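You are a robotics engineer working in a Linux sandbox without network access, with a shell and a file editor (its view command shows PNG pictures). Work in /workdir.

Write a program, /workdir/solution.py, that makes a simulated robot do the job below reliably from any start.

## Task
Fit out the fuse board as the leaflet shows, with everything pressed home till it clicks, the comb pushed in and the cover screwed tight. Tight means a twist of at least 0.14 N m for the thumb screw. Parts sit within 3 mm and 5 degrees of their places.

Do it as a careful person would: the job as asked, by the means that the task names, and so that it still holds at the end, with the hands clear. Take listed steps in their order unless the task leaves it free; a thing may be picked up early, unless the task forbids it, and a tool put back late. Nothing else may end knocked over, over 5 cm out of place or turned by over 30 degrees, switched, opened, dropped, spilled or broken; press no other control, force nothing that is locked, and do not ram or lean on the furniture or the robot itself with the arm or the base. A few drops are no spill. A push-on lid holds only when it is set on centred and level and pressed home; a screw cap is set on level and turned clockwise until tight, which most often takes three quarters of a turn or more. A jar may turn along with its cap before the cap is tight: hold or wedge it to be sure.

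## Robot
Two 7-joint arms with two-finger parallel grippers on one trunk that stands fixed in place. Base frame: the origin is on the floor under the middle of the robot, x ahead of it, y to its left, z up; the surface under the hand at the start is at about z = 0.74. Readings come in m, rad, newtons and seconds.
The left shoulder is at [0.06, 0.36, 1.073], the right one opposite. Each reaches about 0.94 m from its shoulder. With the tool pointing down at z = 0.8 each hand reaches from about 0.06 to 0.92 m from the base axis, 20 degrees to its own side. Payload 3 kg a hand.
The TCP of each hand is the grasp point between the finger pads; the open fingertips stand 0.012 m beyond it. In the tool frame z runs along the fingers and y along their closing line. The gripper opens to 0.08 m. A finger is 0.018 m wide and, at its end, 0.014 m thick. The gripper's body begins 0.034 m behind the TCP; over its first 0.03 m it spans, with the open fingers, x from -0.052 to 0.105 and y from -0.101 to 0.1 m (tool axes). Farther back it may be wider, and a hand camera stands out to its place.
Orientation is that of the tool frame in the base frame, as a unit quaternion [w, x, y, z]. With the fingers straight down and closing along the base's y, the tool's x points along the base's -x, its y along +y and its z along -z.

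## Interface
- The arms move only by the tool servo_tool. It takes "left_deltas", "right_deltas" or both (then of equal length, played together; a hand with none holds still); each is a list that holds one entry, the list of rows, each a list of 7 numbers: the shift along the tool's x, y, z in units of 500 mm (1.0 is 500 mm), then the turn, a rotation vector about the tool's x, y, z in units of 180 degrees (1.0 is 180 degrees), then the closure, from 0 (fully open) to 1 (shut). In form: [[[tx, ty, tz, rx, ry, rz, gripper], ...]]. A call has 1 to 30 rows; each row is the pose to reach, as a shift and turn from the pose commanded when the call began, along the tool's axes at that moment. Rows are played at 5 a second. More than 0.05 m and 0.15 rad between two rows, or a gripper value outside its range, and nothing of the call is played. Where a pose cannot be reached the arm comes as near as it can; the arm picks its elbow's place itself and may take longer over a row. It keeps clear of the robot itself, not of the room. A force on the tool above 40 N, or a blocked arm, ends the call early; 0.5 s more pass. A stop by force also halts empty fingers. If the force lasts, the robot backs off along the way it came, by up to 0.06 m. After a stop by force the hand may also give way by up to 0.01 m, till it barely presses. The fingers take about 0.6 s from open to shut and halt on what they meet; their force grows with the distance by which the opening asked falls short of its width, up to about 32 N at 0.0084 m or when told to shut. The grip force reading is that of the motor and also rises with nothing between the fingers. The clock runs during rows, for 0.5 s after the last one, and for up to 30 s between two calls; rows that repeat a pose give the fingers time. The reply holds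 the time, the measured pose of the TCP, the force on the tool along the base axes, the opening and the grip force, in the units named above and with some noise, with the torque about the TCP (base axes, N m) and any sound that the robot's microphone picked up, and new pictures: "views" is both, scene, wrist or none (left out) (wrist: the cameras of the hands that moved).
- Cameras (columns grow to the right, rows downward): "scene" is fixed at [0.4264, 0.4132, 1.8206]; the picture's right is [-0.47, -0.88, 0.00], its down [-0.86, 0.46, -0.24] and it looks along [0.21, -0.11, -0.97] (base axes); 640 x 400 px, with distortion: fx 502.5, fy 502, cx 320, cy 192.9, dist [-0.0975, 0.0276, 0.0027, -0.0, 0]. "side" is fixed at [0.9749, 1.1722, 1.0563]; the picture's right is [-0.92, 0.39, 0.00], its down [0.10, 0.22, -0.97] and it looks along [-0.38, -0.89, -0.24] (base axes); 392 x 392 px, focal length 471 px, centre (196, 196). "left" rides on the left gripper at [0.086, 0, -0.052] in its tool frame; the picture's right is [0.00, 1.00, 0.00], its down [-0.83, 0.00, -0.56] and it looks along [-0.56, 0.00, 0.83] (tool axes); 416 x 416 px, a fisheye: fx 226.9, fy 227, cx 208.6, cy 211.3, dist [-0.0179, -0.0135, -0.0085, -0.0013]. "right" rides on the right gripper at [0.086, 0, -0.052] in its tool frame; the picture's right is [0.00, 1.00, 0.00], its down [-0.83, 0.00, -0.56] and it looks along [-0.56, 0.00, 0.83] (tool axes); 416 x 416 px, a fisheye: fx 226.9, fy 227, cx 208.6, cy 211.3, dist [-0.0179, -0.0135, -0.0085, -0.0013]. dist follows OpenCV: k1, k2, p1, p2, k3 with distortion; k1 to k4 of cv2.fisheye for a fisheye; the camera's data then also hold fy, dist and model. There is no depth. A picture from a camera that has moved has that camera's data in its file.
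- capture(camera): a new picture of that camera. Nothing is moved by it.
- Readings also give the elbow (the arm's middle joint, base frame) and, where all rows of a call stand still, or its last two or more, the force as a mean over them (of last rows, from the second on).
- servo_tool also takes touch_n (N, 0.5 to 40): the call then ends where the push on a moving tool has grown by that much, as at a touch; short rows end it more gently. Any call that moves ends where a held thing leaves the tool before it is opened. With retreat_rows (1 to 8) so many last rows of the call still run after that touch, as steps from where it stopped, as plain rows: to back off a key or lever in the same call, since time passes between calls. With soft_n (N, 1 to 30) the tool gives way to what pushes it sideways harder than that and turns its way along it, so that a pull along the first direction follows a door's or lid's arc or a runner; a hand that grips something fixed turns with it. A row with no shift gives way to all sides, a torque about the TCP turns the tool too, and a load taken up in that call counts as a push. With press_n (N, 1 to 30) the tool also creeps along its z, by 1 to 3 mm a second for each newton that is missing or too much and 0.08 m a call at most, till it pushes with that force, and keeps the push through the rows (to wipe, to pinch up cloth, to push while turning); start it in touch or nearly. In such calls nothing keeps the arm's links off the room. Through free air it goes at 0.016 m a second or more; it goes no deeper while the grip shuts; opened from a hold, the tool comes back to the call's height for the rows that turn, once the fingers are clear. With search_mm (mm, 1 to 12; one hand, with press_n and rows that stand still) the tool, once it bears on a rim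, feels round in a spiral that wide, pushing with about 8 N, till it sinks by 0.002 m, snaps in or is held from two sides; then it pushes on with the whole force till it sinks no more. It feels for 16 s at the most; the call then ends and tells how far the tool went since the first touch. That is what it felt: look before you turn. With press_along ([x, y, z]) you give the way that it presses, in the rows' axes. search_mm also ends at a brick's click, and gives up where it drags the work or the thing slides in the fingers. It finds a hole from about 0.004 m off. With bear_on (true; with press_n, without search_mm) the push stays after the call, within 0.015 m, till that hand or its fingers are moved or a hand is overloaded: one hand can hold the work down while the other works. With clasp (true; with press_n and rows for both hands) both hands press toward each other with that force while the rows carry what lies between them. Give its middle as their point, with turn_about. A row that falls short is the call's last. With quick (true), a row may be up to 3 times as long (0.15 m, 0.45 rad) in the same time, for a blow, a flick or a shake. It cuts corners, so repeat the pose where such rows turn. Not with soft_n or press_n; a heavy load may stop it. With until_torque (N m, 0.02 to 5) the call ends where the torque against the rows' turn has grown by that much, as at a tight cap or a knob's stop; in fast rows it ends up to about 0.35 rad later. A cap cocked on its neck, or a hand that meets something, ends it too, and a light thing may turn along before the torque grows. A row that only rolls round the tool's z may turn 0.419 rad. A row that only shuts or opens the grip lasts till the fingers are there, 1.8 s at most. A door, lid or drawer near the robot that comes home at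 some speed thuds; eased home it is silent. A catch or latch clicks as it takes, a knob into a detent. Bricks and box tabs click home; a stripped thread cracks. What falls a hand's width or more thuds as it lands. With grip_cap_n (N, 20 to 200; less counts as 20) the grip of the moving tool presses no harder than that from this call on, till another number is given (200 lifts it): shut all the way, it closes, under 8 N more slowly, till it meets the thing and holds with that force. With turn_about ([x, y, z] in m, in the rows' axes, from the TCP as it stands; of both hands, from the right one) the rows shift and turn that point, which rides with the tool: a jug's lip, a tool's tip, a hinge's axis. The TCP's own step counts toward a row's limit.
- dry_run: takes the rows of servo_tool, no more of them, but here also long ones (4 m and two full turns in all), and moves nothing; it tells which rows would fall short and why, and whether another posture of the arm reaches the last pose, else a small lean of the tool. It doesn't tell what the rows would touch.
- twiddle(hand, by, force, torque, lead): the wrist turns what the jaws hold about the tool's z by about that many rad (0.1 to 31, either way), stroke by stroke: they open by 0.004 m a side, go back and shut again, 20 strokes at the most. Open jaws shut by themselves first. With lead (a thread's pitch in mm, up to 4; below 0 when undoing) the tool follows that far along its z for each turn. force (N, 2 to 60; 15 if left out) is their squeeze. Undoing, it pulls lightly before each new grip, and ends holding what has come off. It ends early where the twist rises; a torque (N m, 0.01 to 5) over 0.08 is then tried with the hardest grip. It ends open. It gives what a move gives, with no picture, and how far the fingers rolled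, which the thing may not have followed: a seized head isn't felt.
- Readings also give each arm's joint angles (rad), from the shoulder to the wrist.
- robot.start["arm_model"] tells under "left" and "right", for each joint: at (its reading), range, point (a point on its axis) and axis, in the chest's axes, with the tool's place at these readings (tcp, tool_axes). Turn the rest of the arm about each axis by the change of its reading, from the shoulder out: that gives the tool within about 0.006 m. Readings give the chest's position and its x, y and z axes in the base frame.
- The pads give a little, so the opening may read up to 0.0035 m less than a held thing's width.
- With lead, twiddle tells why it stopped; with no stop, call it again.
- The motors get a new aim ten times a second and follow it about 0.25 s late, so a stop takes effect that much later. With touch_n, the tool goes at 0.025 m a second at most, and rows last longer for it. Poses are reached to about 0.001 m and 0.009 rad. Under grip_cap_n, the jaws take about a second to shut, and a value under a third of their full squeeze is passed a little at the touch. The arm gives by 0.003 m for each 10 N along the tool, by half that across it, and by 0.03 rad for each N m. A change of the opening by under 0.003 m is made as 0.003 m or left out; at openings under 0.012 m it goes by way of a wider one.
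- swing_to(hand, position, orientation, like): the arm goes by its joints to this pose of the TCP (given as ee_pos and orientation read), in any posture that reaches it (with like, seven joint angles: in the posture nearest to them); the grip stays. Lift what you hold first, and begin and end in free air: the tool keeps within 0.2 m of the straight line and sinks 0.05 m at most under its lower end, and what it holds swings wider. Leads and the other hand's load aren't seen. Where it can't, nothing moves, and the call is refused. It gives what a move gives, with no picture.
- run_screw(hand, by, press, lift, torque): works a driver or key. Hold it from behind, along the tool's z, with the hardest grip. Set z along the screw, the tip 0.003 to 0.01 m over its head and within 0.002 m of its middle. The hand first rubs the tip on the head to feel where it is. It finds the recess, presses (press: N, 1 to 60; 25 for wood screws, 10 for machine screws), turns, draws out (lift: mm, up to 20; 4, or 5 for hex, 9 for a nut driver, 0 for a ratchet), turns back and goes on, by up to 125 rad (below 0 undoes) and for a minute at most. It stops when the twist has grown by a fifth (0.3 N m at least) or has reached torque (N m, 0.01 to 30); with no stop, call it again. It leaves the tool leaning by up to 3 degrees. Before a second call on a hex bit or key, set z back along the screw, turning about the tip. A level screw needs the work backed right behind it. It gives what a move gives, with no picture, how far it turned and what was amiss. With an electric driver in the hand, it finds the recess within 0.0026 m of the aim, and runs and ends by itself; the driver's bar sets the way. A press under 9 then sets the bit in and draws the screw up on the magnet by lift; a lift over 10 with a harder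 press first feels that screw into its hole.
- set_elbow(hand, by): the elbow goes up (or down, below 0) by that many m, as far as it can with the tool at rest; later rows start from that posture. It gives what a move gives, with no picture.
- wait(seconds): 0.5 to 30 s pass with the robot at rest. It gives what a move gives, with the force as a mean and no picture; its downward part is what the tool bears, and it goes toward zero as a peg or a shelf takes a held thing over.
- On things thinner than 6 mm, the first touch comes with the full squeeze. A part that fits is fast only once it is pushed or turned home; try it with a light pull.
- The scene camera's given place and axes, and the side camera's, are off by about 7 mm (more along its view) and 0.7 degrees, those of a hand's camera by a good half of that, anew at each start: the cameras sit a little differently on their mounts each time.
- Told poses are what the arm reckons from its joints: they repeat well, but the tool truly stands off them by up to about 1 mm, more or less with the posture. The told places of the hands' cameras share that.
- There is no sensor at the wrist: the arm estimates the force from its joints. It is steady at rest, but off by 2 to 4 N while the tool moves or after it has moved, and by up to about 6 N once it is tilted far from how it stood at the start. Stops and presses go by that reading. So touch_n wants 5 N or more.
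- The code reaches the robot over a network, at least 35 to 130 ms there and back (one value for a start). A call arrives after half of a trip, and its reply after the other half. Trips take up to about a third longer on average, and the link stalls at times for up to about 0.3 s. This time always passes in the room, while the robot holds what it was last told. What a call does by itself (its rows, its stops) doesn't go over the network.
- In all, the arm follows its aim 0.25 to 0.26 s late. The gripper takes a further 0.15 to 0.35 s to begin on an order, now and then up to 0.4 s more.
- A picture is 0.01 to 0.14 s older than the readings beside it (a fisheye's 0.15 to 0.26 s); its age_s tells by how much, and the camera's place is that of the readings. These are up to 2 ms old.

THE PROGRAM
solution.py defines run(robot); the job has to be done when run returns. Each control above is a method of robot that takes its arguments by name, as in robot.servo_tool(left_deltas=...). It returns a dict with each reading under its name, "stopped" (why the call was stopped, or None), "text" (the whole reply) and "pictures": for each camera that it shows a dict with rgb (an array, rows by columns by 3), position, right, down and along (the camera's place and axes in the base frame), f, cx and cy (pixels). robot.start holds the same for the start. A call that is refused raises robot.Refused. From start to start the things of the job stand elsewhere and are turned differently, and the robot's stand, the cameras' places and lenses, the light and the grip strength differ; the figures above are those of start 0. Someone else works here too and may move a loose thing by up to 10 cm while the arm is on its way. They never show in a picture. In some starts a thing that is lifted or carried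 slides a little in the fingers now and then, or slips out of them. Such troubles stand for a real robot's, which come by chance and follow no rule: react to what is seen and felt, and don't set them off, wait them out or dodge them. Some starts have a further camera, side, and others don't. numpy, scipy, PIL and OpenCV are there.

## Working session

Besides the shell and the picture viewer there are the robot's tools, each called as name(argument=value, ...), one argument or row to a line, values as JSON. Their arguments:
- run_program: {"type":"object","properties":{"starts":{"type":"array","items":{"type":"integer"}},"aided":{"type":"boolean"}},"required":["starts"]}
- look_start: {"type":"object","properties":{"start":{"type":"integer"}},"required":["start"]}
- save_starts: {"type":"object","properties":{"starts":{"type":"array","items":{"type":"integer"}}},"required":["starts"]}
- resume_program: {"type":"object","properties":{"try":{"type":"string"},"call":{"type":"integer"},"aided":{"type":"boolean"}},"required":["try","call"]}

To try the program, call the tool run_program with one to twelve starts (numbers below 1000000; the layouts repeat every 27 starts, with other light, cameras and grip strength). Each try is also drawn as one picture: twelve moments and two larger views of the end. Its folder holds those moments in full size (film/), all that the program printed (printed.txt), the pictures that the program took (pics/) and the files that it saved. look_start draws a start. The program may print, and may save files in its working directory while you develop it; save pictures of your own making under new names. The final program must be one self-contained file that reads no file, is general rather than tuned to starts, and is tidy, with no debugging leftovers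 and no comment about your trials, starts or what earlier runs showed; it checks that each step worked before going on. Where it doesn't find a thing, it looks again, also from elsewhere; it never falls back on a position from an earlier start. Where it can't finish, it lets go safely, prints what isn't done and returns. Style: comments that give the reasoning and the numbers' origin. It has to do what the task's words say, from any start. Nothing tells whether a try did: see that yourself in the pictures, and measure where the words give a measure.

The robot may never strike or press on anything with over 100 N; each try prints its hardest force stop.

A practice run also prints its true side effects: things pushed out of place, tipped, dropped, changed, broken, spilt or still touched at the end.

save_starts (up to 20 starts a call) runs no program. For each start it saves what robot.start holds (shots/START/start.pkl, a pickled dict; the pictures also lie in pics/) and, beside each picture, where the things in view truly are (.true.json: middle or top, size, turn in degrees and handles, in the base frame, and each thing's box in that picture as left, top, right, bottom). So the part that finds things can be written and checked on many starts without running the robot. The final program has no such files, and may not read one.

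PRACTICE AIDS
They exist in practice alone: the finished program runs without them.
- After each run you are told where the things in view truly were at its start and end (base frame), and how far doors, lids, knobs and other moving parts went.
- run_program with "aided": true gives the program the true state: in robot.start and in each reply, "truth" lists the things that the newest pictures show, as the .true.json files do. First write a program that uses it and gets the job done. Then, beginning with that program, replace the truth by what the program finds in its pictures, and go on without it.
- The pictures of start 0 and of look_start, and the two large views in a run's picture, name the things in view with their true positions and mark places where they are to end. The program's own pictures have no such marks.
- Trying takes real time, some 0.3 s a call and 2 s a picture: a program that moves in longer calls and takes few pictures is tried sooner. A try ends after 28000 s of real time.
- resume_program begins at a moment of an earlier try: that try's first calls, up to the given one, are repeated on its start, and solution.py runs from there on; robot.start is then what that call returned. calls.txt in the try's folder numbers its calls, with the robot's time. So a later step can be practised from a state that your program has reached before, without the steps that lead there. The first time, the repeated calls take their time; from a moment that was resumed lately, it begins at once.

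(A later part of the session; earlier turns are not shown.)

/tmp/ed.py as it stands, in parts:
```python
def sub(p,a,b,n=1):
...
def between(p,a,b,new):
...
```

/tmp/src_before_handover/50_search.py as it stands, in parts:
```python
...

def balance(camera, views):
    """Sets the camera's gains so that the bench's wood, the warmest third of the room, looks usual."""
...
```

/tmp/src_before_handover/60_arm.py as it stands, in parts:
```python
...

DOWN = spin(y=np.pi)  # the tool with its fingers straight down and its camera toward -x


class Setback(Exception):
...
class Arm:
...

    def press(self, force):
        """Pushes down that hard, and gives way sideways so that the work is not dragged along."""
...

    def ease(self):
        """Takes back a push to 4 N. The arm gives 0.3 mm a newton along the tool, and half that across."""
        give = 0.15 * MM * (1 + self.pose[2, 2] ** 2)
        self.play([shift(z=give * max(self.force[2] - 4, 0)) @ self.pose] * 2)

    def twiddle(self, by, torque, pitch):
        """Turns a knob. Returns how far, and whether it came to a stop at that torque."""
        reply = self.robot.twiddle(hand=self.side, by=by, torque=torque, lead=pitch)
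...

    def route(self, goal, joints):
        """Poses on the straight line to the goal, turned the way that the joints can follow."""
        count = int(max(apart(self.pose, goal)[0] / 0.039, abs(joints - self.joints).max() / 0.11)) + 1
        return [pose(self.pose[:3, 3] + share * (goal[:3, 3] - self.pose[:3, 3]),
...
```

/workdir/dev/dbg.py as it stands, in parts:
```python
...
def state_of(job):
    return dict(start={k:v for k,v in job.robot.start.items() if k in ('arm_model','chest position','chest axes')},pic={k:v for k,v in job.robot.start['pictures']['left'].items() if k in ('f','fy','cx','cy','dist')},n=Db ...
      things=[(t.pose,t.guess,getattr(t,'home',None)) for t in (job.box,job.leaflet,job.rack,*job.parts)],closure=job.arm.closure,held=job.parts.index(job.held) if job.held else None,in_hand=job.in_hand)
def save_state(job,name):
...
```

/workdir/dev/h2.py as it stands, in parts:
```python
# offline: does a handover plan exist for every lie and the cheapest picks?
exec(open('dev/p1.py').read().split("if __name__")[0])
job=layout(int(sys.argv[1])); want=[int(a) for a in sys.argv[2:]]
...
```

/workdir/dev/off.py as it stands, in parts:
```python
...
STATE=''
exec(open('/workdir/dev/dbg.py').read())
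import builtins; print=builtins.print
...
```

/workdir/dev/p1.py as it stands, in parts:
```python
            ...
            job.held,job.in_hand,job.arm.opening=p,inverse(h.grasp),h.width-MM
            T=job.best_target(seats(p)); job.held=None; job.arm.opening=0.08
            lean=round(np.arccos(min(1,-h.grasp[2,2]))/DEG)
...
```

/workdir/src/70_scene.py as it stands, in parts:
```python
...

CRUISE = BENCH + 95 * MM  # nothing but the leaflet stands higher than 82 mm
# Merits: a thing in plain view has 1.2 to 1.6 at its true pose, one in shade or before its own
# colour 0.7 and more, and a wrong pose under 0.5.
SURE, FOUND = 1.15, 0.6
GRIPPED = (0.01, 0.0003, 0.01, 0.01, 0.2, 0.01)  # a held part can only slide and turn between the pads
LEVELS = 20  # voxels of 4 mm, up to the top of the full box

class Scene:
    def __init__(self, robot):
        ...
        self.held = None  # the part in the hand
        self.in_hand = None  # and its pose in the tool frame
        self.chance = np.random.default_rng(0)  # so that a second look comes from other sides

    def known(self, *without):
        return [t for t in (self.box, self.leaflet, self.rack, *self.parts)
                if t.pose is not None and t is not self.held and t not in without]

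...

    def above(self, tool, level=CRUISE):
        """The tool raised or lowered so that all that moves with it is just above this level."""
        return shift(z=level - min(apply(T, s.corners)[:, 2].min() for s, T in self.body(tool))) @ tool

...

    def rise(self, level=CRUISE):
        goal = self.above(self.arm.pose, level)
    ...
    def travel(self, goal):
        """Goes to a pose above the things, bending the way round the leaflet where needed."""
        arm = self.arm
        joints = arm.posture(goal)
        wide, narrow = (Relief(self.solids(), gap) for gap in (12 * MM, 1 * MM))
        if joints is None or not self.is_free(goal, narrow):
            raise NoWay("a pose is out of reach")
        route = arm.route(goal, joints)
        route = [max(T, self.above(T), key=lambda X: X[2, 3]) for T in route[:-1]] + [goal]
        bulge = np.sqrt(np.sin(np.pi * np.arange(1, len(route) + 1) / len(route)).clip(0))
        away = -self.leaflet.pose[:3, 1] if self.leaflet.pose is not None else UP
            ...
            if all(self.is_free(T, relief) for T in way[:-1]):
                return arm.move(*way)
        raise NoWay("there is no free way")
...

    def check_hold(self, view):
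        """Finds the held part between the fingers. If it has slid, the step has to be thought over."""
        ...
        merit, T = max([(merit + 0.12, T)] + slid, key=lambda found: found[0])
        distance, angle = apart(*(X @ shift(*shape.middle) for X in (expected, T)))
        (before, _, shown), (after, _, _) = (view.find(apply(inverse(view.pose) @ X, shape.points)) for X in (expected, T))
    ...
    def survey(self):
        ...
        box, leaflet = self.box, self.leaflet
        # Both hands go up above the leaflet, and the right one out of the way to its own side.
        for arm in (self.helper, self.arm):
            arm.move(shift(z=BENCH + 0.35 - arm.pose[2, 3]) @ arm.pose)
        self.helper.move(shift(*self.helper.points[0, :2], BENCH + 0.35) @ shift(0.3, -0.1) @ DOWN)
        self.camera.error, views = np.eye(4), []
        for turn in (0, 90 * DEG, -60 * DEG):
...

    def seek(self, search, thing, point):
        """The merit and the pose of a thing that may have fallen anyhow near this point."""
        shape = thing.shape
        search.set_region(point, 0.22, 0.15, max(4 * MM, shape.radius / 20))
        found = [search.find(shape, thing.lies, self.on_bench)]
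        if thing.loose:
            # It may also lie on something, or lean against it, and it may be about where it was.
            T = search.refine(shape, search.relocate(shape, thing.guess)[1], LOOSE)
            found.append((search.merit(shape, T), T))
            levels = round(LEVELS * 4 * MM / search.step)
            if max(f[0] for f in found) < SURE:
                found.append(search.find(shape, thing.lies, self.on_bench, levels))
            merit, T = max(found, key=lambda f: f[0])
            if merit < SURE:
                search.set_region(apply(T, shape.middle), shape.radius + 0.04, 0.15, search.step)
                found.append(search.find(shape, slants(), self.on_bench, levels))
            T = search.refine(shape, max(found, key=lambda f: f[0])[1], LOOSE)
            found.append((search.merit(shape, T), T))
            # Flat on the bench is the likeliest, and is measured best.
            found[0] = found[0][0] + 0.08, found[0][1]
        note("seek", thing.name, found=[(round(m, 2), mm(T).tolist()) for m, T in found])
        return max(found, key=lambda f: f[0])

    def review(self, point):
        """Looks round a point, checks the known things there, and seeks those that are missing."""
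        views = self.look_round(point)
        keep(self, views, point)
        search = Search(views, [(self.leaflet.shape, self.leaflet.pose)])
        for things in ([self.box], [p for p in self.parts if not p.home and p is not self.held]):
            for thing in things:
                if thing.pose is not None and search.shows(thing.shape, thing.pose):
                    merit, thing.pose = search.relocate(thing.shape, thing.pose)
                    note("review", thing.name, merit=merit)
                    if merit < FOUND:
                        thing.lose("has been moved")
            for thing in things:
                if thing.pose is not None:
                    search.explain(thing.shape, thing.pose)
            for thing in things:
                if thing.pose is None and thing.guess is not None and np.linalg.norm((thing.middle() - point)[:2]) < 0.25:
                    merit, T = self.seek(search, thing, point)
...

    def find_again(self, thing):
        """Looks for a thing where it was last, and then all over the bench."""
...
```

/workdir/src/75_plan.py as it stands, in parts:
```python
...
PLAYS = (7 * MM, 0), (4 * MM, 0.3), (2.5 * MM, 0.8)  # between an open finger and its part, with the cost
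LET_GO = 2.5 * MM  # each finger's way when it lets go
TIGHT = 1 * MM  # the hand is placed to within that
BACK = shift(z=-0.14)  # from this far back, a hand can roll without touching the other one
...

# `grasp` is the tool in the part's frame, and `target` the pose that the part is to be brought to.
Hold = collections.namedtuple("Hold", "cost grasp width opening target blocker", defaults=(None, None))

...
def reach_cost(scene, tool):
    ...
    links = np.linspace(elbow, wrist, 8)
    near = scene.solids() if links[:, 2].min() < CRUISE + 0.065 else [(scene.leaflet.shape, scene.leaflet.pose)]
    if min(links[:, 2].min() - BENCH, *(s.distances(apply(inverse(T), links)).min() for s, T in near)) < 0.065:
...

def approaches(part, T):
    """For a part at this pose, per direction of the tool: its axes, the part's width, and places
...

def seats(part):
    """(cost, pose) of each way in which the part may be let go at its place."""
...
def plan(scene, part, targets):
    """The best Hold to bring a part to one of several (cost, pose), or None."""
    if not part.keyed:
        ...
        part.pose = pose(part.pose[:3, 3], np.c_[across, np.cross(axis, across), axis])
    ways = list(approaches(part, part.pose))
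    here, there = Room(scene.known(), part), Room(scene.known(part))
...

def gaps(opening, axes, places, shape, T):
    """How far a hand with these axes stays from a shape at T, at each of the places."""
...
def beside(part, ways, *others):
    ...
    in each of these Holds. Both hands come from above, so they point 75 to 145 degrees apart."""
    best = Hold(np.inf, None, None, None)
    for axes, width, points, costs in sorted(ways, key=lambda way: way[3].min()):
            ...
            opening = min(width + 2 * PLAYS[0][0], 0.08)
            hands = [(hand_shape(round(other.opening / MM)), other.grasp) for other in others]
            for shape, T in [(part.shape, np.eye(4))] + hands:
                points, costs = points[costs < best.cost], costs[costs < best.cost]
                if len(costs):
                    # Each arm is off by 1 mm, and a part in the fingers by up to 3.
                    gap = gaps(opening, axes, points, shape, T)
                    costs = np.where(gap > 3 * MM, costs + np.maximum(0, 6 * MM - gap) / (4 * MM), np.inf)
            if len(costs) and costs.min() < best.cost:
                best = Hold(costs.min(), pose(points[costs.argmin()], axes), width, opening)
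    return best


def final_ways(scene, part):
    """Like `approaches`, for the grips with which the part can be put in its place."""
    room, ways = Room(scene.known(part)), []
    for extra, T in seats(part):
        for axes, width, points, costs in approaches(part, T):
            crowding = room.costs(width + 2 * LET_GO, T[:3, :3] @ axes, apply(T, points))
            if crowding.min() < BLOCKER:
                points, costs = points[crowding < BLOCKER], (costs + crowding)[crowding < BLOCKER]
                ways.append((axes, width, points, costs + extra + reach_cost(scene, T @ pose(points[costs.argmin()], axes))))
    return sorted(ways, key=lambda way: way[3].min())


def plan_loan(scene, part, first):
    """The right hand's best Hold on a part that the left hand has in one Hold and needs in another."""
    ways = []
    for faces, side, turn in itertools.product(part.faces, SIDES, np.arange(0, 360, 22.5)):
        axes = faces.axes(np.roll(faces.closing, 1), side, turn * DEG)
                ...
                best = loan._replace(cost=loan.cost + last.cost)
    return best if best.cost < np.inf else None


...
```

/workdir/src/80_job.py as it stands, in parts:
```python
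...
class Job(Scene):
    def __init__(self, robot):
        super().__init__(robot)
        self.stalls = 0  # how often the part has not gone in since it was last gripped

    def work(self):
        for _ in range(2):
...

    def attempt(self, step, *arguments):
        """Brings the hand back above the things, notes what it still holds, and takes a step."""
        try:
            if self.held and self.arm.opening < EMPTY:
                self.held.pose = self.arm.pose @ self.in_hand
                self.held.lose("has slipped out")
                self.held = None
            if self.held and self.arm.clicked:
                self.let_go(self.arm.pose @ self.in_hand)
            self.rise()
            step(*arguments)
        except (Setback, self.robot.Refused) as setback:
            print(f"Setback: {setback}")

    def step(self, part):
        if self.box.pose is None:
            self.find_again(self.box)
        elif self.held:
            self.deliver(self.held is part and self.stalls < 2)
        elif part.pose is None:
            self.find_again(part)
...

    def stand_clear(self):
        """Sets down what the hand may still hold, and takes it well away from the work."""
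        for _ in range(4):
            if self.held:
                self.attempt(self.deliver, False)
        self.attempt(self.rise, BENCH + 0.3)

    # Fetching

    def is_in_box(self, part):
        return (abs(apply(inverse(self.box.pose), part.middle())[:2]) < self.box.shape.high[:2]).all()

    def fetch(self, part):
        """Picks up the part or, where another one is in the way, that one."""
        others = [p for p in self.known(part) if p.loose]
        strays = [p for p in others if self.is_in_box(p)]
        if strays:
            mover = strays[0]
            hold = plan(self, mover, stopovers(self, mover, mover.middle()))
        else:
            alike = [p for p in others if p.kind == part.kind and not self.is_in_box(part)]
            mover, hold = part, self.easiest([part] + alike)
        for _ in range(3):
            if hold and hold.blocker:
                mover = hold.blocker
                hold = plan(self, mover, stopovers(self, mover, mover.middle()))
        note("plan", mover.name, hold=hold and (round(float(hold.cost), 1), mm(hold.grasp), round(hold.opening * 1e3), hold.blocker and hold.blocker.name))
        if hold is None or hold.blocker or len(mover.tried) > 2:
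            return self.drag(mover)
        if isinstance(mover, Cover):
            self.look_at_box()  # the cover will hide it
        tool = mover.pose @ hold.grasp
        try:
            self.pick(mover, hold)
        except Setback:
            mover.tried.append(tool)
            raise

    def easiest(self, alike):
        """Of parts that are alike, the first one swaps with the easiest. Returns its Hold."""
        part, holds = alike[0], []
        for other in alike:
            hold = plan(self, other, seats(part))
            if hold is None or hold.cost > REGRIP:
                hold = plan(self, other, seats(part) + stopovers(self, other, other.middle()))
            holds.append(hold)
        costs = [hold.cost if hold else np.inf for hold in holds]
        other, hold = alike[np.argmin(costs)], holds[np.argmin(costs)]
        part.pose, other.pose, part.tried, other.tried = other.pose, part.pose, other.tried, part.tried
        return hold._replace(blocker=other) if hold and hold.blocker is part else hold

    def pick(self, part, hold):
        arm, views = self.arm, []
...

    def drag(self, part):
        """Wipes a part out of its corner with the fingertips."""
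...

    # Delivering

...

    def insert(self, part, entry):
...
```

```bash
cd /workdir; cat > /tmp/e3.py <<'E'
exec(open('/tmp/ed.py').read())
p='src/75_plan.py'
sub(p,'''            hands = [(hand_shape(round(other.opening / MM)), other.grasp) for other in others]
            for shape, T in [(part.shape, np.eye(4))] + hands:
                points, costs = points[costs < best.cost], costs[costs < best.cost]
                if len(costs):
                    # Each arm is off by 1 mm, and a part in the fingers by up to 3.
                    gap = gaps(opening, axes, points, shape, T)
                    costs = np.where(gap > 3 * MM, costs + np.maximum(0, 6 * MM - gap) / (4 * MM), np.inf)
''','''            hands = [(hand_shape(round(other.opening / MM)), other.grasp, 3 * TIGHT) for other in others]
            for shape, T, least in hands + [(part.shape, np.eye(4), 0)]:
                points, costs = points[costs < best.cost], costs[costs < best.cost]
                if len(costs):
                    gap = gaps(opening, axes, points, shape, T) - least
                    costs = np.where(gap > 0, costs + np.maximum(0, 3 * MM - gap) / (3 * MM), np.inf)
''')
sub(p,'''# `grasp` is the tool in the part's frame, and `target` the pose that the part is to be brought to.
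Hold = collections.namedtuple("Hold", "cost grasp width opening target blocker", defaults=(None, None))''',
'''# `grasp` is the tool in the part's frame, once the fingers have rolled the part by `roll`.
# `target` is the pose that it can then be brought to.
Hold = collections.namedtuple("Hold", "cost grasp width opening roll target blocker", defaults=[None] * 6)''')
sub(p,"Hold(np.inf, None, None, None)","Hold(np.inf)",0)
between(p,'def approaches(part, T):','def seats(part):','''def approaches(part, T, rolls=(0,)):
    """For a part at this pose, per direction of the tool: its axes, the part's width, places with
    their costs, and the roll. Central and upright grips cost least, and one that has failed more.

    Closing fingers can roll a thin part by a few degrees, so the hand need not be square to it.
    """
    up = T[2, :3]
    for faces, side, lean in itertools.product(part.faces, SIDES, LEANS):
        axes, middle = faces.axes(-up, side, lean), shift(*faces.points.mean(0))
        lever = np.linalg.norm(np.cross(faces.points - part.shape.middle, up), axis=1)
        costs = faces.cost + faces.costs(axes, part.shape) + (lever - lever.min()) / (15 * MM)
        usable = np.isfinite(costs)
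        for angle in rolls if faces.width < 25 * MM else (0,):
            roll = middle @ spin(*angle * DEG * unit(np.cross(faces.closing, up))) @ inverse(middle)
            tool = T @ roll @ pose(part.shape.middle, axes)
            cost = abs(angle) / 6 + lean_cost(tool[:3, :3])
            if usable.any() and np.isfinite(cost):
                yield axes, faces.width, faces.points[usable], costs[usable] + cost + 2 * part.failures(tool), roll


''')
between(p,'    ways = list(approaches(part, part.pose))','def gaps(','''    ways = list(approaches(part, part.pose, (0, -20, 20)))
    here, there = Room(scene.known(), part), Room(scene.known(part))

    @functools.cache
    def pick(i):
        """Per place of a direction: its cost with the room around it, and the best opening."""
        axes, width, points, costs, roll = ways[i]
        T = part.pose @ roll
        if reach_cost(scene, T @ pose(points[costs.argmin()], axes)) == np.inf:
            return costs + np.inf, None
        where = T[:3, :3] @ axes, apply(T, points)
        openings = np.minimum([width + 2 * play for play, _ in PLAYS], 0.08)
        room = np.array([here.costs(opening, *where) + extra for opening, (_, extra) in zip(openings, PLAYS)])
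        # On their way to the faces, the fingers may not meet anything either.
        return costs + np.maximum(room.min(0), there.costs(width + 4 * MM, *where)), openings[room.argmin(0)]

    best = Hold(np.inf)
    extras, turns = np.array([extra for extra, _ in targets]), np.array([T[:3, :3] for _, T in targets])
    bounds = np.array([costs.min() + extras + lean_cost(turns.reshape(-1, 3, 3) @ axes) for axes, _, _, costs, _ in ways])
    for i, k in zip(*np.unravel_index(bounds.argsort(None), (len(ways), len(targets)))):
        least = bounds[i, k]
        if least >= best.cost - 0.2:
            break
        (axes, width, points, plain, roll), (costs, openings), T = ways[i], pick(i), targets[k][1]
        costs = costs + least - plain.min()
        hopeful = np.flatnonzero(costs < best.cost)
        if len(hopeful):
            costs = costs[hopeful] + there.costs(width + 2 * LET_GO, T[:3, :3] @ axes, apply(T, points[hopeful]))
            j = hopeful[costs.argmin()]
            grasp = pose(points[j], axes)
            if costs.min() < best.cost:
                cost = costs.min() + reach_cost(scene, part.pose @ roll @ grasp) + reach_cost(scene, T @ grasp)
                if cost < best.cost:
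                    best = Hold(cost, grasp, width, openings[j], roll, T)
    if best.grasp is None:
        return best
    tool = part.pose @ best.roll @ best.grasp
    return best._replace(blocker=here.blocker(best.opening, tool) or there.blocker(best.width + 4 * MM, tool)
                         or there.blocker(best.width + 2 * LET_GO, best.target @ best.grasp))


''')
sub(p,'''to one of several (cost, pose), or None."""''','''to one of several (cost, pose). If there is none, its cost is endless."""''')
sub(p,"for axes, width, points, costs in approaches(part, T):\n            crowding","for axes, width, points, costs, _ in approaches(part, T):\n            crowding")
sub(p,"    return best if best.cost < np.inf else None\n",'''    return best


def meeting(scene, left, right):
    """A pose of a part over the bench at which hands with these grasps lean toward each other."""
    points, leaflet = scene.bench.points + (scene.cruise() + 0.1 - BENCH) * UP, scene.leaflet
    # Both arms are at ease half a metre ahead. If it should fall, it has to land on the bench.
    spot = points[np.argmax(scene.bench.margin(points).clip(-1, 0.15) - 0.5 * np.linalg.norm(points[:, :2] - (0.5, 0), axis=1)
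                            + leaflet.shape.distances(apply(inverse(leaflet.pose), points))[0].clip(0, 0.22))]
    down, across = unit(left[:3, 2] + right[:3, 2]), unit(right[:3, 2] - left[:3, 2])
    level = pose(turn=[np.cross(down, across), across, -down]) @ shift(*-(left[:3, 3] + right[:3, 3]) / 2)
    relief = Relief(scene.solids(), 5 * MM)
    for tilt, yaw in itertools.product((0, -25, 25), (0, -25, 25)):
        T = shift(*spot) @ spin(z=yaw * DEG) @ spin(y=tilt * DEG) @ level
        if all(arm.posture(tool) is not None and relief.headroom(hand_shape(80), tool[:3, :3], tool[None, :3, 3])[0] > 5 * MM
               for arm, grasp in ((scene.arm, left), (scene.helper, right)) for tool in (T @ grasp, T @ grasp @ BACK)):
            return T
    raise NoWay("the hands cannot meet")
''')

a='src/60_arm.py'
sub(a,'''    def press(self, force):''','''    def release(self):
        """Opens shut fingers just far enough to come free."""
        if self.closure == 1:
            self.grip(self.opening + MM + 2 * LET_GO)

    def press(self, force):''')
between(a,"    def ease(self):","    def twiddle(",'''    def ease(self):
        """Takes back a push to a few newtons. The arm gives 0.3 mm a newton along the tool."""
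        for _ in range(3):
            if self.force[2] > 8:
                self.play([shift(z=0.3 * MM * (self.force[2] - 4)) @ self.pose] * 2)

''')
sub(a,"its camera toward -x\n","its camera toward -x\nLET_GO = 2.5 * MM  # each finger's way when it lets go\n")
sub(p,"LET_GO = 2.5 * MM  # each finger's way when it lets go\n","")
between(a,"    def route(self, goal, joints):","        count = int(max(apart",'''    def route(self, goal):
        """Poses on the straight line to the goal, turned the way that the joints can follow."""
        joints = self.posture(goal)
        if joints is None:
            raise NoWay("a pose is out of reach")
''')

s='src/70_scene.py'
sub(s,"CRUISE = BENCH + 95 * MM  # nothing but the leaflet stands higher than 82 mm\n","FULL = BENCH + 82 * MM  # the top of the full box; of the things as they are laid out, only the leaflet is higher\n")
sub(s,"SURE, FOUND = 1.15, 0.6","SURE, LIKELY, FOUND = 1.4, 1.15, 0.6")
sub(s,"its true pose, one in shade or before its own\n# colour 0.7 and more, and a wrong pose under 0.5.","its true pose, one in shade or before its own\n# colour 0.7 and more. On its wrong side it may reach 1.3, and at a wrong place 0.5.")
sub(s,"        self.in_hand = None  # and its pose in the tool frame\n","        self.in_hand = None  # and its pose in the tool frame\n        self.lent = self.in_helper = None  # the same for the right hand\n")
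sub(s,"t is not self.held and t not in without]","t not in (self.held, self.lent, *without)]")
sub(s,'''    def above(self, tool, level=CRUISE):
        """The tool raised or lowered so that all that moves with it is just above this level."""
''','''    def cruise(self):
        """A height that clears all but the leaflet. A part that has fallen may lie on top of the others."""
        tops = [apply(T, shape.corners)[:, 2].max() for shape, T in self.solids(self.leaflet)]
        return max(FULL, *tops, *(FULL + p.shape.radius for p in self.missing() if p.guess is not None)) + 13 * MM

    def above(self, tool, level=None):
        """The tool raised or lowered so that all that moves with it is just above the things, or a level."""
        level = level or self.cruise()
''')
sub(s,"max(FULL, *tops, *(FULL + p.shape.radius for p in self.missing() if p.guess is not None)) + 13 * MM","max([FULL] + tops + [FULL + p.shape.radius for p in self.missing() if p.guess is not None]) + 13 * MM")
sub(s,"def rise(self, level=CRUISE):","def rise(self, level=None):")
sub(s,'''        arm = self.arm
        joints = arm.posture(goal)
        wide, narrow = (Relief(self.solids(), gap) for gap in (12 * MM, 1 * MM))
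        if joints is None or not self.is_free(goal, narrow):
            raise NoWay("a pose is out of reach")
        route = arm.route(goal, joints)
        route = [max(T, self.above(T), key=lambda X: X[2, 3]) for T in route[:-1]] + [goal]
''','''        route = [max(T, self.above(T), key=lambda X: X[2, 3]) for T in self.arm.route(goal)[:-1]] + [goal]
        wide, narrow = (Relief(self.solids(), gap) for gap in (12 * MM, 1 * MM))
        if not self.is_free(goal, narrow):
            raise NoWay("the hand has no room at a pose")
''')
sub(s,"return arm.move(*way)","return self.arm.move(*way)")
between(s,"    def check_hold(self, view):","        distance, angle = apart(*(X @ shift(*shape.middle)",'''    def find_held(self, search, shape, tool, expected, slack):
        """The merit and the pose of a shape between the pads of the hand at `tool`."""
        def settle(T):
            T = fit(shape, T, [layer.view for layer in search.layers], search.known, slack, tool)
            return search.merit(shape, T), T

        # It keeps its place unless another one fits clearly better.
        merit, T = settle(expected)
        turns = (0,) if search.edge_support(shape, T) > 0.45 else (0, -35, 35, -70, 70)
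        slid = [settle(search.polish(shape, tool @ spin(y=turn * DEG) @ inverse(tool) @ expected, [2, 4, 0], tool))
                for turn in turns]
        return max([(merit + 0.12, T)] + slid, key=lambda found: found[0])

    def check_hold(self, view):
        """Finds the held part between the fingers. If it has slid, the step has to be thought over."""
        shape, tool = self.held.shape, self.arm.pose
        search, expected = Search([view], self.solids()), tool @ self.in_hand
        merit, T = self.find_held(search, shape, tool, expected, GRIPPED)
''')
sub(s,"LEVELS = 20","LENT = (0.01, 0.002, 0.01, 0.015, 0.2, 0.015)  # seen from the other arm, the errors of both add to that\nLEVELS = 20")
sub(s,'''        # Both hands go up above the leaflet, and the right one out of the way to its own side.
        for arm in (self.helper, self.arm):
            arm.move(shift(z=BENCH + 0.35 - arm.pose[2, 3]) @ arm.pose)
        self.helper.move(shift(*self.helper.points[0, :2], BENCH + 0.35) @ shift(0.3, -0.1) @ DOWN)
''','''        self.rise(OVER_LEAFLET)
''')
sub(s,"# Merits: a thing","OVER_LEAFLET = BENCH + 0.33\n# Merits: a thing")
between(s,"    def seek(self, search, thing, point):","    def find_again(",'''    def seek(self, search, thing, point):
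        """The merit and the pose of a thing that may have fallen anyhow near this point."""
        def judged(T):
            T = search.refine(shape, T, LOOSE)
            return search.merit(shape, T), T

        def best():
            return max(found, key=lambda f: f[0])

        shape = thing.shape
        search.set_region(point, 0.22, 0.15, max(4 * MM, shape.radius / 20))
        merit, T = search.find(shape, thing.lies, self.on_bench)
        if not thing.loose:
            return merit, T
        # Flat on the bench is the likeliest, and is measured best. It may also be about where it
        # was, or lie on something, or lean against it.
        found = [(merit + 0.08, T), judged(search.relocate(shape, thing.guess)[1])]
        levels = round(LEVELS * 4 * MM / search.step)
        if best()[0] < SURE:
            found.append(search.find(shape, thing.lies, self.on_bench, levels))
        if best()[0] < LIKELY:
            search.set_region(apply(best()[1], shape.middle), shape.radius + 0.04, 0.15, search.step)
            found.append(search.find(shape, slants(), self.on_bench, levels))
        T = best()[1]
        found += [judged(T @ turn) for turn in look_alikes(shape)]
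        note("seek", thing.name, found=[(round(m, 2), mm(T).tolist()) for m, T in found if m > best()[0] - 0.25])
        return best()

    def review(self, point):
        """Looks round a point, checks the known things there, and seeks those that are missing."""
        views = self.look_round(point)
        keep(self, views, point)
        parts = [p for p in self.parts if not p.home and p is not self.held]
        # Large things come first, as they hide and carry the small ones.
        for things in ([p for p in parts if isinstance(p, Cover)], [self.box], [p for p in parts if not isinstance(p, Cover)]):
            search = Search(views, self.solids(*things))
            # Nothing else looks like the box, and it has to be found even if it is half hidden.
            enough = 0.7 * FOUND if self.box in things else FOUND
            for thing in things:
                if thing.pose is not None and search.shows(thing.shape, thing.pose):
                    merit, thing.pose = search.relocate(thing.shape, thing.pose)
                    note("review", thing.name, merit=merit)
                    if merit < enough:
                        thing.lose("has been moved")
            for thing in things:
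                if thing.pose is not None:
                    search.explain(thing.shape, thing.pose)
            for thing in things:
                if thing.pose is None and thing.guess is not None and np.linalg.norm((thing.middle() - point)[:2]) < 0.25:
                    merit, T = self.seek(search, thing, point)
                    snap(views, thing.shape, T, search.known, 4)
                    if merit > enough:
                        thing.pose, thing.guess = T, None
                        search.explain(thing.shape, T)

''')
sub('src/50_search.py','def balance(camera, views):','''def look_alikes(shape):
    """The quarter and half turns about its middle after which a shape fills about the same room."""
    size, middle = shape.high - shape.low, shift(*shape.middle)
    turns = [face @ spin(z=k * np.pi / 2) for face in FACES for k in range(4)]
    return [middle @ turn @ inverse(middle) for turn in turns
            if np.linalg.norm(abs(turn[:3, :3]) @ size - size) < 0.3 * np.linalg.norm(size)]


def balance(camera, views):''')
sub(p,"< CRUISE + 0.065","< scene.cruise() + 0.065")

j='src/80_job.py'
between(j,"    def attempt(self, step, *arguments):","    def step(self, part):",'''    def attempt(self, step, *arguments):
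        """Notes what the hands still hold, brings them apart and above the things, and takes a step."""
        try:
            if self.held and self.arm.opening < EMPTY:
                self.held.pose = self.arm.pose @ self.in_hand
                self.held.lose("has slipped out")
                self.held = None
            if self.lent and self.helper.opening < EMPTY:
                self.lent.pose = self.helper.pose @ self.in_helper
                self.lent.lose("has slipped out")
                self.lent = None
            if self.held and self.arm.clicked:
                self.let_go(self.arm.pose @ self.in_hand)
            self.part_hands()
            self.rise()
            step(*arguments)
        except (Setback, self.robot.Refused) as setback:
            print(f"Setback: {setback}")

''')
sub(j,'''        if self.box.pose is None:
            self.find_again(self.box)
        elif self.held:''','''        if self.lent:
            self.take_back(self.lent)
        elif self.box.pose is None:
            self.find_again(self.box)
        elif self.held:''')
between(j,"    def stand_clear(self):","    # Fetching",'''    def stand_clear(self):
        """Sets down what the hands may still hold, and takes them well away from the work."""
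        for _ in range(4):
            if self.lent:
                self.attempt(self.put_away, self.lent)
            elif self.held:
                self.attempt(self.deliver, False)
        self.attempt(self.rise, OVER_LEAFLET)

''')
between(j,"    def fetch(self, part):","    def drag(self, part):",'''    def fetch(self, part):
        """Picks up the part or, where another one is in the way, that one."""
        others = [p for p in self.known(part) if p.loose]
        strays = [p for p in others if self.is_in_box(p)]
        if strays:
            mover = strays[0]
            hold = plan(self, mover, anywhere(self, mover))
        else:
            alike = [p for p in others if p.kind == part.kind and not self.is_in_box(part)]
            mover, hold = part, self.easiest([part] + alike)
        self.reserved = []
        for _ in range(3):
            if hold.blocker:
                hand = hand_shape(round(hold.opening / MM))
                self.reserved += [(hand, T @ hold.grasp) for T in (mover.pose @ hold.roll, hold.target)]
                mover = hold.blocker
                hold = plan(self, mover, anywhere(self, mover))
        note("plan", mover.name, hold=hold.width and (round(float(hold.cost), 1), mm(hold.grasp), round(hold.opening * 1e3), round(apart(hold.roll, np.eye(4))[1] / DEG), hold.blocker and hold.blocker.name))
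        if hold.grasp is None or hold.blocker or len(mover.tried) > 2:
            return self.drag(mover)
        if isinstance(mover, Cover):
            self.look_at_box()  # the cover will hide it
        tool = mover.pose @ hold.roll @ hold.grasp
        try:
            self.pick(mover, hold)
        except Setback:
            mover.tried.append(tool)
            raise

    def easiest(self, alike):
        """Of parts that are alike, the first one swaps with the easiest. Returns its Hold."""
        part, holds = alike[0], []
        for other in alike:
            hold = plan(self, other, seats(part))
            if hold.cost > REGRIP:
                # For a handover, it is enough if the part can be lifted as it lies.
                lifted = [(HANDOVER, other.pose)] if other.lendable else []
                hold = plan(self, other, seats(part) + stopovers(self, other, other.rests) + lifted)
            holds.append(hold)
        hold, other = min(zip(holds, alike), key=lambda pair: pair[0].cost)
        part.pose, other.pose, part.tried, other.tried = other.pose, part.pose, other.tried, part.tried
        return hold._replace(blocker=other) if hold.blocker is part else hold

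    def pick(self, part, hold):
        arm, views, planned, grasp = self.arm, [], part.pose, hold.roll @ hold.grasp
        arm.set_opening(hold.opening)
        self.travel(self.above(part.pose @ grasp))
        for height in (25 * MM, 0):
            views.append(self.look())
            self.measure(part, views)
            if np.linalg.norm(apply(planned, part.shape.middle) - part.middle()) > 6 * MM:
                return  # too far off for the room that was planned with
            if self.descend(shift(z=height) @ part.pose @ grasp) > 2.5 * MM:
                raise part.lose("is not as free as it seemed")
        if not arm.seize(hold.width):
            raise part.lose("did not come between the fingers")
        self.held, self.in_hand, self.stalls, part.tried = part, inverse(hold.grasp), 0, []

''')
sub(a,'''    def release(self):''','''    def seize(self, width):
        """Shuts the fingers. If they do not meet a thing of that width, they open again."""
        opening, self.clicked = self.opening, False
        self.grip(0)
        note("gripped", self.side, opening=self.opening * 1e3, width=width * 1e3, force=self.force)
        # The pads give by about a millimetre.
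        if abs(self.opening + MM - width) > 3 * MM:
            self.grip(opening)
        return self.closure == 1

    def release(self):''')
between(j,"    # Delivering","    def insert(self, part, entry):",'''    # Turning a part round between the hands

    def part_hands(self):
        """Takes the hand that has no part away from the other one, and the idle right hand to its own side."""
        spare, other = (self.arm, self.helper) if self.lent else (self.helper, self.arm)
        offset = apply(inverse(spare.pose), other.pose[:3, 3])
        if np.linalg.norm(offset) < 0.13:
            spare.release()
            spare.follow([spare.pose @ shift(z=offset[2]) @ BACK])
        rest = shift(*self.helper.points[0, :2], OVER_LEAFLET) @ shift(0.3, -0.1) @ DOWN
        if not self.lent and apart(spare.pose, rest)[0] > 0.05:
            spare.move(shift(z=OVER_LEAFLET - spare.pose[2, 3]) @ spare.pose)
            spare.move(*spare.route(rest))

    def lend(self, part, loan):
        """Lets the right hand take the held part."""
        helper, grasp = self.helper, inverse(self.in_hand)
        self.loans += 1
        T = meeting(self, grasp, loan.grasp)
        self.travel(T @ grasp)
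        self.look()
        helper.set_opening(loan.opening)
        helper.move(*helper.route(T @ loan.grasp @ BACK))
        helper.move(T @ loan.grasp, touch_n=10)
        if not helper.seize(loan.width):
            raise Setback(f"the {part.name} did not come between the right hand's fingers")
        self.lent, self.in_helper, self.held, self.stalls = part, inverse(loan.grasp), None, 0

    def take_back(self, part):
        """Takes the part from the right hand with a grip that fits its place."""
        arm, helper, grasp = self.arm, self.helper, inverse(self.in_helper)
        hold = beside(part, final_ways(self, part), Hold(0, grasp, opening=helper.opening + MM + 2 * LET_GO))
        note("take back", hold=hold.width and (round(float(hold.cost), 1), mm(hold.grasp), round(hold.opening * 1e3)))
        self.stalls += 1
        if hold.grasp is None or self.stalls > 3:
            return self.put_away(part)
        planned, views = meeting(self, hold.grasp, grasp), []
        arm.set_opening(hold.opening)
        self.travel(planned @ hold.grasp @ BACK)
        helper.move(*helper.route(planned @ grasp))
        things = self.solids() + [(hand_shape(round(helper.opening / MM)), helper.pose)]
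        for back in (70 * MM, 28 * MM, 0):
            views.append(self.look())
            merit, T = self.find_held(Search(views, things), part.shape, helper.pose, helper.pose @ self.in_helper, LENT)
            note("lent", merit=merit, moved=mm(inverse(planned @ hold.grasp) @ T @ hold.grasp))
            snap(views, part.shape, T, things)
            if merit < FOUND:
                raise Setback(f"the {part.name} does not show in the right hand")
            self.in_helper = inverse(helper.pose) @ T
            distance, angle = apart(planned @ hold.grasp, T @ hold.grasp)
            if distance > 5 * MM or angle > 6 * DEG:
                return  # too far off for the room that was planned with
            arm.move(T @ hold.grasp @ shift(z=-back), touch_n=10)
        if not arm.seize(hold.width):
            raise Setback(f"the {part.name} did not come between the fingers")
        self.held, self.in_hand, self.lent, self.stalls = part, inverse(hold.grasp), None, 0

    def put_away(self, part):
        """The right hand, upright, sets down what the left one cannot take back."""
        helper, room = self.helper, Room(self.known())
        part.pose = helper.pose @ self.in_helper
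        for _, T in sorted(stopovers(self, part, [(0, DOWN @ self.in_helper)]), key=lambda target: target[0]):
            tool = T @ inverse(self.in_helper)
            if helper.posture(tool) is not None and room.cost(helper.opening + MM + 2 * LET_GO, tool) < BLOCKER:
                self.rise(OVER_LEAFLET)
                self.travel(self.viewpoint(self.arm.points[0] + (0.3, 0.1, 0), OVER_LEAFLET - BENCH, 0))
                helper.move(*helper.route(shift(z=helper.pose[2, 3] - tool[2, 3]) @ tool))
                helper.follow([shift(z=-3 * MM) @ tool], touch_n=6)
                helper.release()
                part.pose, self.lent, self.stalls = T, None, 0
                raise part.lose("could not be taken back, and has been set down")
        raise NoWay("the right hand has no place to set the part down")

    # Delivering

    def deliver(self, into_box):
        """Takes the held part to its place or, if this grip does not allow that, to where it can get another."""
        part, arm = self.held, self.arm
        part.pose = arm.pose @ self.in_hand
        cost, target = self.best_target(seats(part) if into_box else [])
        fits = cost < np.inf
        if not fits:
            cost, target = self.best_target(stopovers(self, part, part.rests))
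        if not fits and cost > HANDOVER and into_box and part.lendable and self.loans < 3:
            loan = plan_loan(self, part, Hold(0, inverse(self.in_hand), opening=arm.opening + MM + 2 * LET_GO))
            note("loan", hold=loan.width and (round(float(loan.cost), 1), mm(loan.grasp), round(loan.opening * 1e3)))
            if loan.grasp is not None:
                return self.lend(part, loan)
        if not fits:
            # As a last resort it is set down just as it hangs under the upright hand.
            target = self.best_target(anywhere(self, part) + stopovers(self, part, [(10, DOWN @ self.in_hand)]))[1]
        if target is None:
            raise NoWay(f"there is no place to set the {part.name} down")
        try:
            if fits:
                self.insert(part, inverse(self.box.pose) @ target)
            else:
                self.set_down(part, target)
        except NoWay:
            part.tried.append(target @ inverse(self.in_hand))
            self.stalls += 1
            raise

    def best_target(self, targets):
        """The cheapest of several (cost, pose) for the part as it is held, with the hand's cost added."""
        room = Room(self.known(), tight=0.3 * MM)
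        best = np.inf, None
        for cost, T in targets:
            tool = T @ inverse(self.in_hand)
            cost += lean_cost(tool[:3, :3]) + 2 * self.held.failures(tool)
            if cost < best[0]:
                crowding = room.cost(self.arm.opening + MM + 2 * LET_GO, tool)
                cost += np.inf if crowding >= BLOCKER else crowding + reach_cost(self, tool)
                if cost < best[0]:
                    best = cost, T
        return best

    def let_go(self, T):
        """Opens the fingers a little. The part is expected to come to rest at this pose."""
        self.held.pose, self.held = T, None
        self.arm.release()
        self.rise()

    def set_down(self, part, T):
        tool = T @ inverse(self.in_hand)
        self.travel(self.above(tool))
        self.look()
        if self.descend(shift(z=-3 * MM) @ tool, 6) > 8 * MM:
            self.reserved.append((part.shape, T))
            raise Setback(f"something is in the way of the {part.name}")
        T = self.arm.pose @ self.in_hand
        note("set down", part.name, at=mm(T))
        # It tips over onto the face that is nearest to the bench.
        lie = max(part.lies, key=lambda lie: lie[2, :3] @ T[2, :3])
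        tilt = Rotation.align_vectors([UP], [T[:3, :3] @ lie[2, :3]])[0].as_matrix()
        self.let_go(on_spot(part.shape, apply(T, part.shape.middle) * (1, 1, 0), pose(turn=tilt) @ T))
        self.stalls = self.loans = 0
        if np.trace(tilt) < 2.99:
            part.lose("has tipped over")

''')
sub(j,"since it was last gripped\n","since it was last gripped\n        self.loans = 0  # how often it has been handed over since it was last picked up\n")
sub(j,"self.held, self.in_hand, self.stalls, part.tried = part, inverse(hold.grasp), 0, []","self.held, self.in_hand, self.stalls, self.loans, part.tried = part, inverse(hold.grasp), 0, 0, []")
sub(j,"self.stalls = self.loans = 0","self.stalls = 0")
sub('dev/dbg.py',"in_hand=job.in_hand)","in_hand=job.in_hand,lent=job.parts.index(job.lent) if job.lent else None,in_helper=job.in_helper)")
sub('dev/p1.py',"        if h:\n","        if h.width:\n")
sub('dev/p1.py',"T=job.best_target(seats(p));","T=job.best_target(seats(p))[1];")
E
python /tmp/e3.py && grep -n "CRUISE\|free_spots\|QUARTER" src/*.py; cat > dev/h3.py <<'E'
# offline: feasibility of meetings for the cheapest picks
exec(open('dev/p1.py').read().split("if __name__")[0])
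job=layout(int(sys.argv[1])); want=[int(a) for a in sys.argv[2:]]
for i,p in enumerate(job.parts):
    if i in want:
        for n,lie in enumerate(p.lies):
            if n==0: continue
            p.pose=on_spot(p.shape,np.array([0.45,-0.17,0]),spin(z=n)@lie); t0=time.time()
            h=job.easiest([p]); o=f"{p.name[:8]} {n} c{h.cost:.1f} "
            if h.width:
                o+=f"w{h.width*1e3:.0f} roll{apart(h.roll,np.eye(4))[1]/DEG:.0f} {'lift' if h.target is p.pose else ''} {time.time()-t0:.0f}s "; t0=time.time()
                job.held=p
                loan=plan_loan(job,p,Hold(0,h.grasp,opening=h.width+2*LET_GO)); o+=f"loan {loan.cost:.1f} {time.time()-t0:.0f}s "
                if loan.width:
                    last=beside(p,final_ways(job,p),loan._replace(opening=loan.width+2*LET_GO)); o+=f"last {last.cost:.1f} "
                    for G in (h.grasp,last.grasp):
                        try: T=meeting(job,G,loan.grasp); o+=f"ok{(T@G)[:3,2].round(1)} "; at=(T@G)[:3,3].round(2)
                        except NoWay: o+='NOWAY '
                job.held=None
            print(o,flush=True)
    p.join_box()
print(at.tolist())
E
export OMP_NUM_THREADS=1 OPENBLAS_NUM_THREADS=1; (timeout 560 python dev/h3.py 0 0 2 4 > /tmp/h2a.txt 2>&1 &) ; timeout 560 python dev/h3.py 3 8 12 14; sleep 5; cat /tmp/h2a.txt
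```

```text
Traceback (most recent call last):
  File "/workdir/dev/h3.py", line 13, in <module>
    loan=plan_loan(job,p,Hold(0,h.grasp,opening=h.width+2*LET_GO)); o+=f"loan {loan.cost:.1f} {time.time()-t0:.0f}s "
  File "/workdir/src/75_plan.py", line 230, in plan_loan
    for axes, width, points, costs in final_ways(scene, part):
                                      ~~~~~~~~~~^^^^^^^^^^^^^
  File "/workdir/src/75_plan.py", line 218, in final_ways
    ways.append((axes, width, points, costs + extra + reach_cost(scene, T @ pose(points[costs.argmin()], axes))))
                                                      ~~~~~~~~~~^^^^^^^^^^^^^^^^^^^^^^^^^^^^^^^^^^^^^^^^^^^^^^^
  File "/workdir/src/75_plan.py", line 29, in reach_cost
    postures = [scene.arm.posture(T) for T in (tool, scene.above(tool))]
                                                     ~~~~~~~~~~~^^^^^^
  File "/workdir/src/70_scene.py", line 57, in above
    return shift(z=level - min(apply(T, s.corners)[:, 2].min() for s, T in self.body(tool))) @ tool
                                                                           ~~~~~~~~~^^^^^^
  File "/workdir/src/70_scene.py", line 47, in body
    return [hand] + ([(self.held.shape, tool @ self.in_hand)] if self.held else [])
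                                        ~~~~~^~~~~~~~~~~~~~
ValueError: matmul: Input operand 1 does not have enough dimensions (has 0, gufunc core with signature (n?,k),(k,m?)->(n?,m?) requires 1)Traceback (most recent call last):
  File "/workdir/dev/h3.py", line 13, in <module>
    loan=plan_loan(job,p,Hold(0,h.grasp,opening=h.width+2*LET_GO)); o+=f"loan {loan.cost:.1f} {time.time()-t0:.0f}s "
  File "/workdir/src/75_plan.py", line 230, in plan_loan
    for axes, width, points, costs in final_ways(scene, part):
                                      ~~~~~~~~~~^^^^^^^^^^^^^
  File "/workdir/src/75_plan.py", line 218, in final_ways
    ways.append((axes, width, points, costs + extra + reach_cost(scene, T @ pose(points[costs.argmin()], axes))))
                                                      ~~~~~~~~~~^^^^^^^^^^^^^^^^^^^^^^^^^^^^^^^^^^^^^^^^^^^^^^^
  File "/workdir/src/75_plan.py", line 29, in reach_cost
    postures = [scene.arm.posture(T) for T in (tool, scene.above(tool))]
                                                     ~~~~~~~~~~~^^^^^^
  File "/workdir/src/70_scene.py", line 57, in above
    return shift(z=level - min(apply(T, s.corners)[:, 2].min() for s, T in self.body(tool))) @ tool
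                                                                           ~~~~~~~~~^^^^^^
  File "/workdir/src/70_scene.py", line 47, in body
    return [hand] + ([(self.held.shape, tool @ self.in_hand)] if self.held else [])
                                        ~~~~~^~~~~~~~~~~~~~
ValueError: matmul: Input operand 1 does not have enough dimensions (has 0, gufunc core with signature (n?,k),(k,m?)->(n?,m?) requires 1)
```

```bash
cd /workdir; sed -i 's/job.held=p$/job.held=p; job.in_hand=inverse(h.grasp)/' dev/h3.py; export OMP_NUM_THREADS=1 OPENBLAS_NUM_THREADS=1; (timeout 560 python dev/h3.py 0 0 2 4 > /tmp/h2a.txt 2>&1 &) ; timeout 560 python dev/h3.py 3 8 12 14 2>&1 | cut -c1-150; sleep 5; cut -c1-150 /tmp/h2a.txt
```

```text
grey bre 1 c9.0 w17 roll0 lift 1s loan 1.6 1s last 1.0 ok[ 0.  -0.7 -0.7] ok[-0.3 -0.7 -0.6] 
grey bre 2 c9.0 w17 roll0 lift 2s loan 1.5 1s last 1.0 ok[ 0.  -0.9 -0.4] NOWAY 
grey bre 3 c9.0 w17 roll0 lift 1s loan 1.5 1s last 1.0 ok[ 0.  -0.9 -0.4] ok[-0.  -0.9 -0.4] 
grey bre 4 c9.8 w45 roll0 lift 1s loan 1.7 1s last 1.0 NOWAY ok[-0.  -0.9 -0.4] 
grey bre 5 c9.8 w45 roll0 lift 1s loan 1.7 1s last 1.0 ok[-0.3 -0.7 -0.6] ok[-0.  -0.9 -0.4] 
comb 1 c4.1 w8 roll0  0s loan 5.8 1s last 4.8 ok[ 0.  -0.7 -0.7] ok[ 0.  -0.7 -0.7] 
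comb 2 c9.6 w16 roll0 lift 0s loan 5.9 1s last 4.8 ok[ 0.  -0.9 -0.4] ok[ 0.  -0.7 -0.7] 
comb 3 c9.0 w16 roll0 lift 0s loan 5.8 1s last 4.8 ok[ 0.  -0.7 -0.7] ok[ 0.  -0.7 -0.7] 
comb 4 c8.9 w16 roll0 lift 1s loan 5.8 1s last 4.8 ok[ 0.  -0.9 -0.4] ok[-0.  -0.7 -0.7] 
comb 5 c8.9 w16 roll0 lift 1s loan 5.8 1s last 4.8 ok[ 0.  -0.9 -0.4] ok[-0.  -0.7 -0.7] 
comb 6 c8.0 w8 roll20  0s loan 5.8 1s last 4.8 ok[-0.3 -0.7 -0.6] ok[ 0.  -0.7 -0.7] 
comb 7 c8.0 w8 roll20  1s loan 5.8 1s last 4.8 ok[ 0.  -0.7 -0.7] ok[ 0.  -0.7 -0.7] 
blanking 1 c8.9 w17 roll0 lift 0s loan 5.5 11s last 2.8 ok[ 0.  -0.7 -0.7] ok[-0.  -0.7 -0.7] 
blanking 2 c8.0 w17 roll0 lift 1s loan 2.1 1s last 1.8 ok[ 0.  -0.9 -0.4] NOWAY 
blanking 3 c8.0 w17 roll0 lift 1s loan 2.1 1s last 1.8 ok[ 0.  -0.9 -0.4] ok[-0.  -0.9 -0.4] 
blanking 4 c8.4 w17 roll0 lift 1s loan 4.9 9s last 2.8 NOWAY ok[ 0.  -0.9 -0.5] 
blanking 5 c8.4 w17 roll0 lift 1s loan 4.9 9s last 2.8 ok[ 0.  -0.9 -0.4] ok[ 0.  -0.9 -0.5] 
[0.48, 0.04, 0.94]
neutral  1 c8.4 w12 roll0 lift 0s loan 2.9 2s last 2.2 ok[ 0.  -0.7 -0.7] ok[ 0.  -0.6 -0.8] 
neutral  2 c9.6 w22 roll0 lift 0s loan 2.9 2s last 2.2 ok[-0.3 -0.7 -0.6] ok[ 0.  -0.8 -0.6] 
neutral  3 c9.0 w22 roll0 lift 0s loan 3.3 1s last 2.2 ok[ 0.  -0.7 -0.7] ok[ 0.  -0.8 -0.6] 
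neutral  4 c8.2 w12 roll0 lift 1s loan 3.3 1s last 2.2 ok[ 0.  -0.9 -0.4] ok[ 0.  -0.9 -0.5] 
neutral  5 c8.2 w12 roll0 lift 0s loan 3.3 2s last 2.2 ok[ 0.  -0.9 -0.4] ok[ 0.  -1.  -0.3] 
left ent 1 c5.4 w64 roll0  3s loan 2.2 4s last 2.1 NOWAY ok[-0.  -0.9 -0.4] 
left ent 2 c9.0 w64 roll0 lift 1s loan 6.2 12s last 4.1 NOWAY ok[ 0.  -0.8 -0.6] 
left ent 3 c9.0 w64 roll0 lift 1s loan 6.2 13s last 4.1 ok[-0.  -0.9 -0.4] ok[-0.  -0.8 -0.6] 
```

```bash
cd /workdir; cat > dev/h4.py <<'E'
exec(open('dev/p1.py').read().split("if __name__")[0])
job=layout(int(sys.argv[1]))
# which rolls are out of reach, per lean, yaw, tilt
spot=np.array([0.48,0.03,0.935]); relief=Relief(job.solids(),5*MM)
for arm,sgn in ((job.arm,-1),(job.helper,1)):
  for lean in (40,55,70):
    for tilt,yaw in ((0,0),(-25,0),(25,0),(0,-25),(0,25),(-25,-25),(25,25),(-25,25),(25,-25)):
        o=''
        for roll in range(0,360,10):
            T=shift(*spot)@spin(z=yaw*DEG)@spin(y=tilt*DEG)@spin(x=sgn*lean*DEG)@DOWN@spin(z=roll*DEG)
            ik=all(arm.posture(X) is not None for X in (T,T@BACK)); fr=all(relief.headroom(hand_shape(80),X[:3,:3],X[None,:3,3])[0]>5*MM for X in (T,T@BACK))
            o+='.' if ik and fr else 'K' if not ik else 'f'
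        if lean!=55: print(arm.side[0],lean,f'{tilt:3d} {yaw:3d}',o)
E
export OMP_NUM_THREADS=1 OPENBLAS_NUM_THREADS=1; python dev/h4.py 3
```

```text
l 40   0   0 ..................KKKKKKKKK.........
l 40 -25   0 .............KKKKKKKKKKKKK..........
l 40  25   0 ....................KKKKKKKK........
l 40   0 -25 .................KKKKKKK............
l 40   0  25 ..................KKKKKKKKKKK.......
l 40 -25 -25 ..............KKKKKKKKK.............
l 40  25  25 .....................KKKKKKKKK......
l 40 -25  25 KKKKKKKKKKKKKKKKKKKKKKKKKKKKKKKKKKKK
l 40  25 -25 ....................KKKKK...........
l 70   0   0 ...............KKKKKKKKKKKK.........
l 70 -25   0 ............KKKKKKKKKKKKK...........
l 70  25   0 ..................KKKKKKKKKKK.......
l 70   0 -25 ................KKKKKKKK............
l 70   0  25 ..............KKKKKKKKKKKKKKK.......
l 70 -25 -25 .............KKKKKKKKKK.............
l 70  25  25 .................KKKKKKKKKKKKKK.....
l 70 -25  25 ...........KKKKKKKKKKKKKKKKK........
l 70  25 -25 ..................KKKKKKKK..........
r 40   0   0 ..........KKKKKKKK..................
r 40 -25   0 ...........KKKKKKKKKKKKK............
r 40  25   0 .........KKKKKKK....................
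r 40   0 -25 .......KKKKKKKKKKK..................
r 40   0  25 ............KKKKKKK.................
r 40 -25 -25 ....KKKKKKK.........................
r 40  25  25 ...........KKKKKK...................
r 40 -25  25 .............KKKKKKKKKK.............
r 40  25 -25 ......KKKKKKKKKK....................
r 70   0   0 ..........KKKKKKKKKKKK..............
r 70 -25   0 ...........KKKKKKKKKKKKKK...........
r 70  25   0 ........KKKKKKKKKKK.................
r 70   0 -25 .......KKKKKKKKKKKKKKKK.............
r 70   0  25 ............KKKKKKKKK...............
r 70 -25 -25 .........KKKKKKKKKKKKKKKKKK.........
r 70  25  25 ......ffffKKKKKKKKKff...fffffff.....
r 70 -25  25 ..............KKKKKKKKKK............
r 70  25 -25 .....KKKKKKKKKKKKKKK................
```

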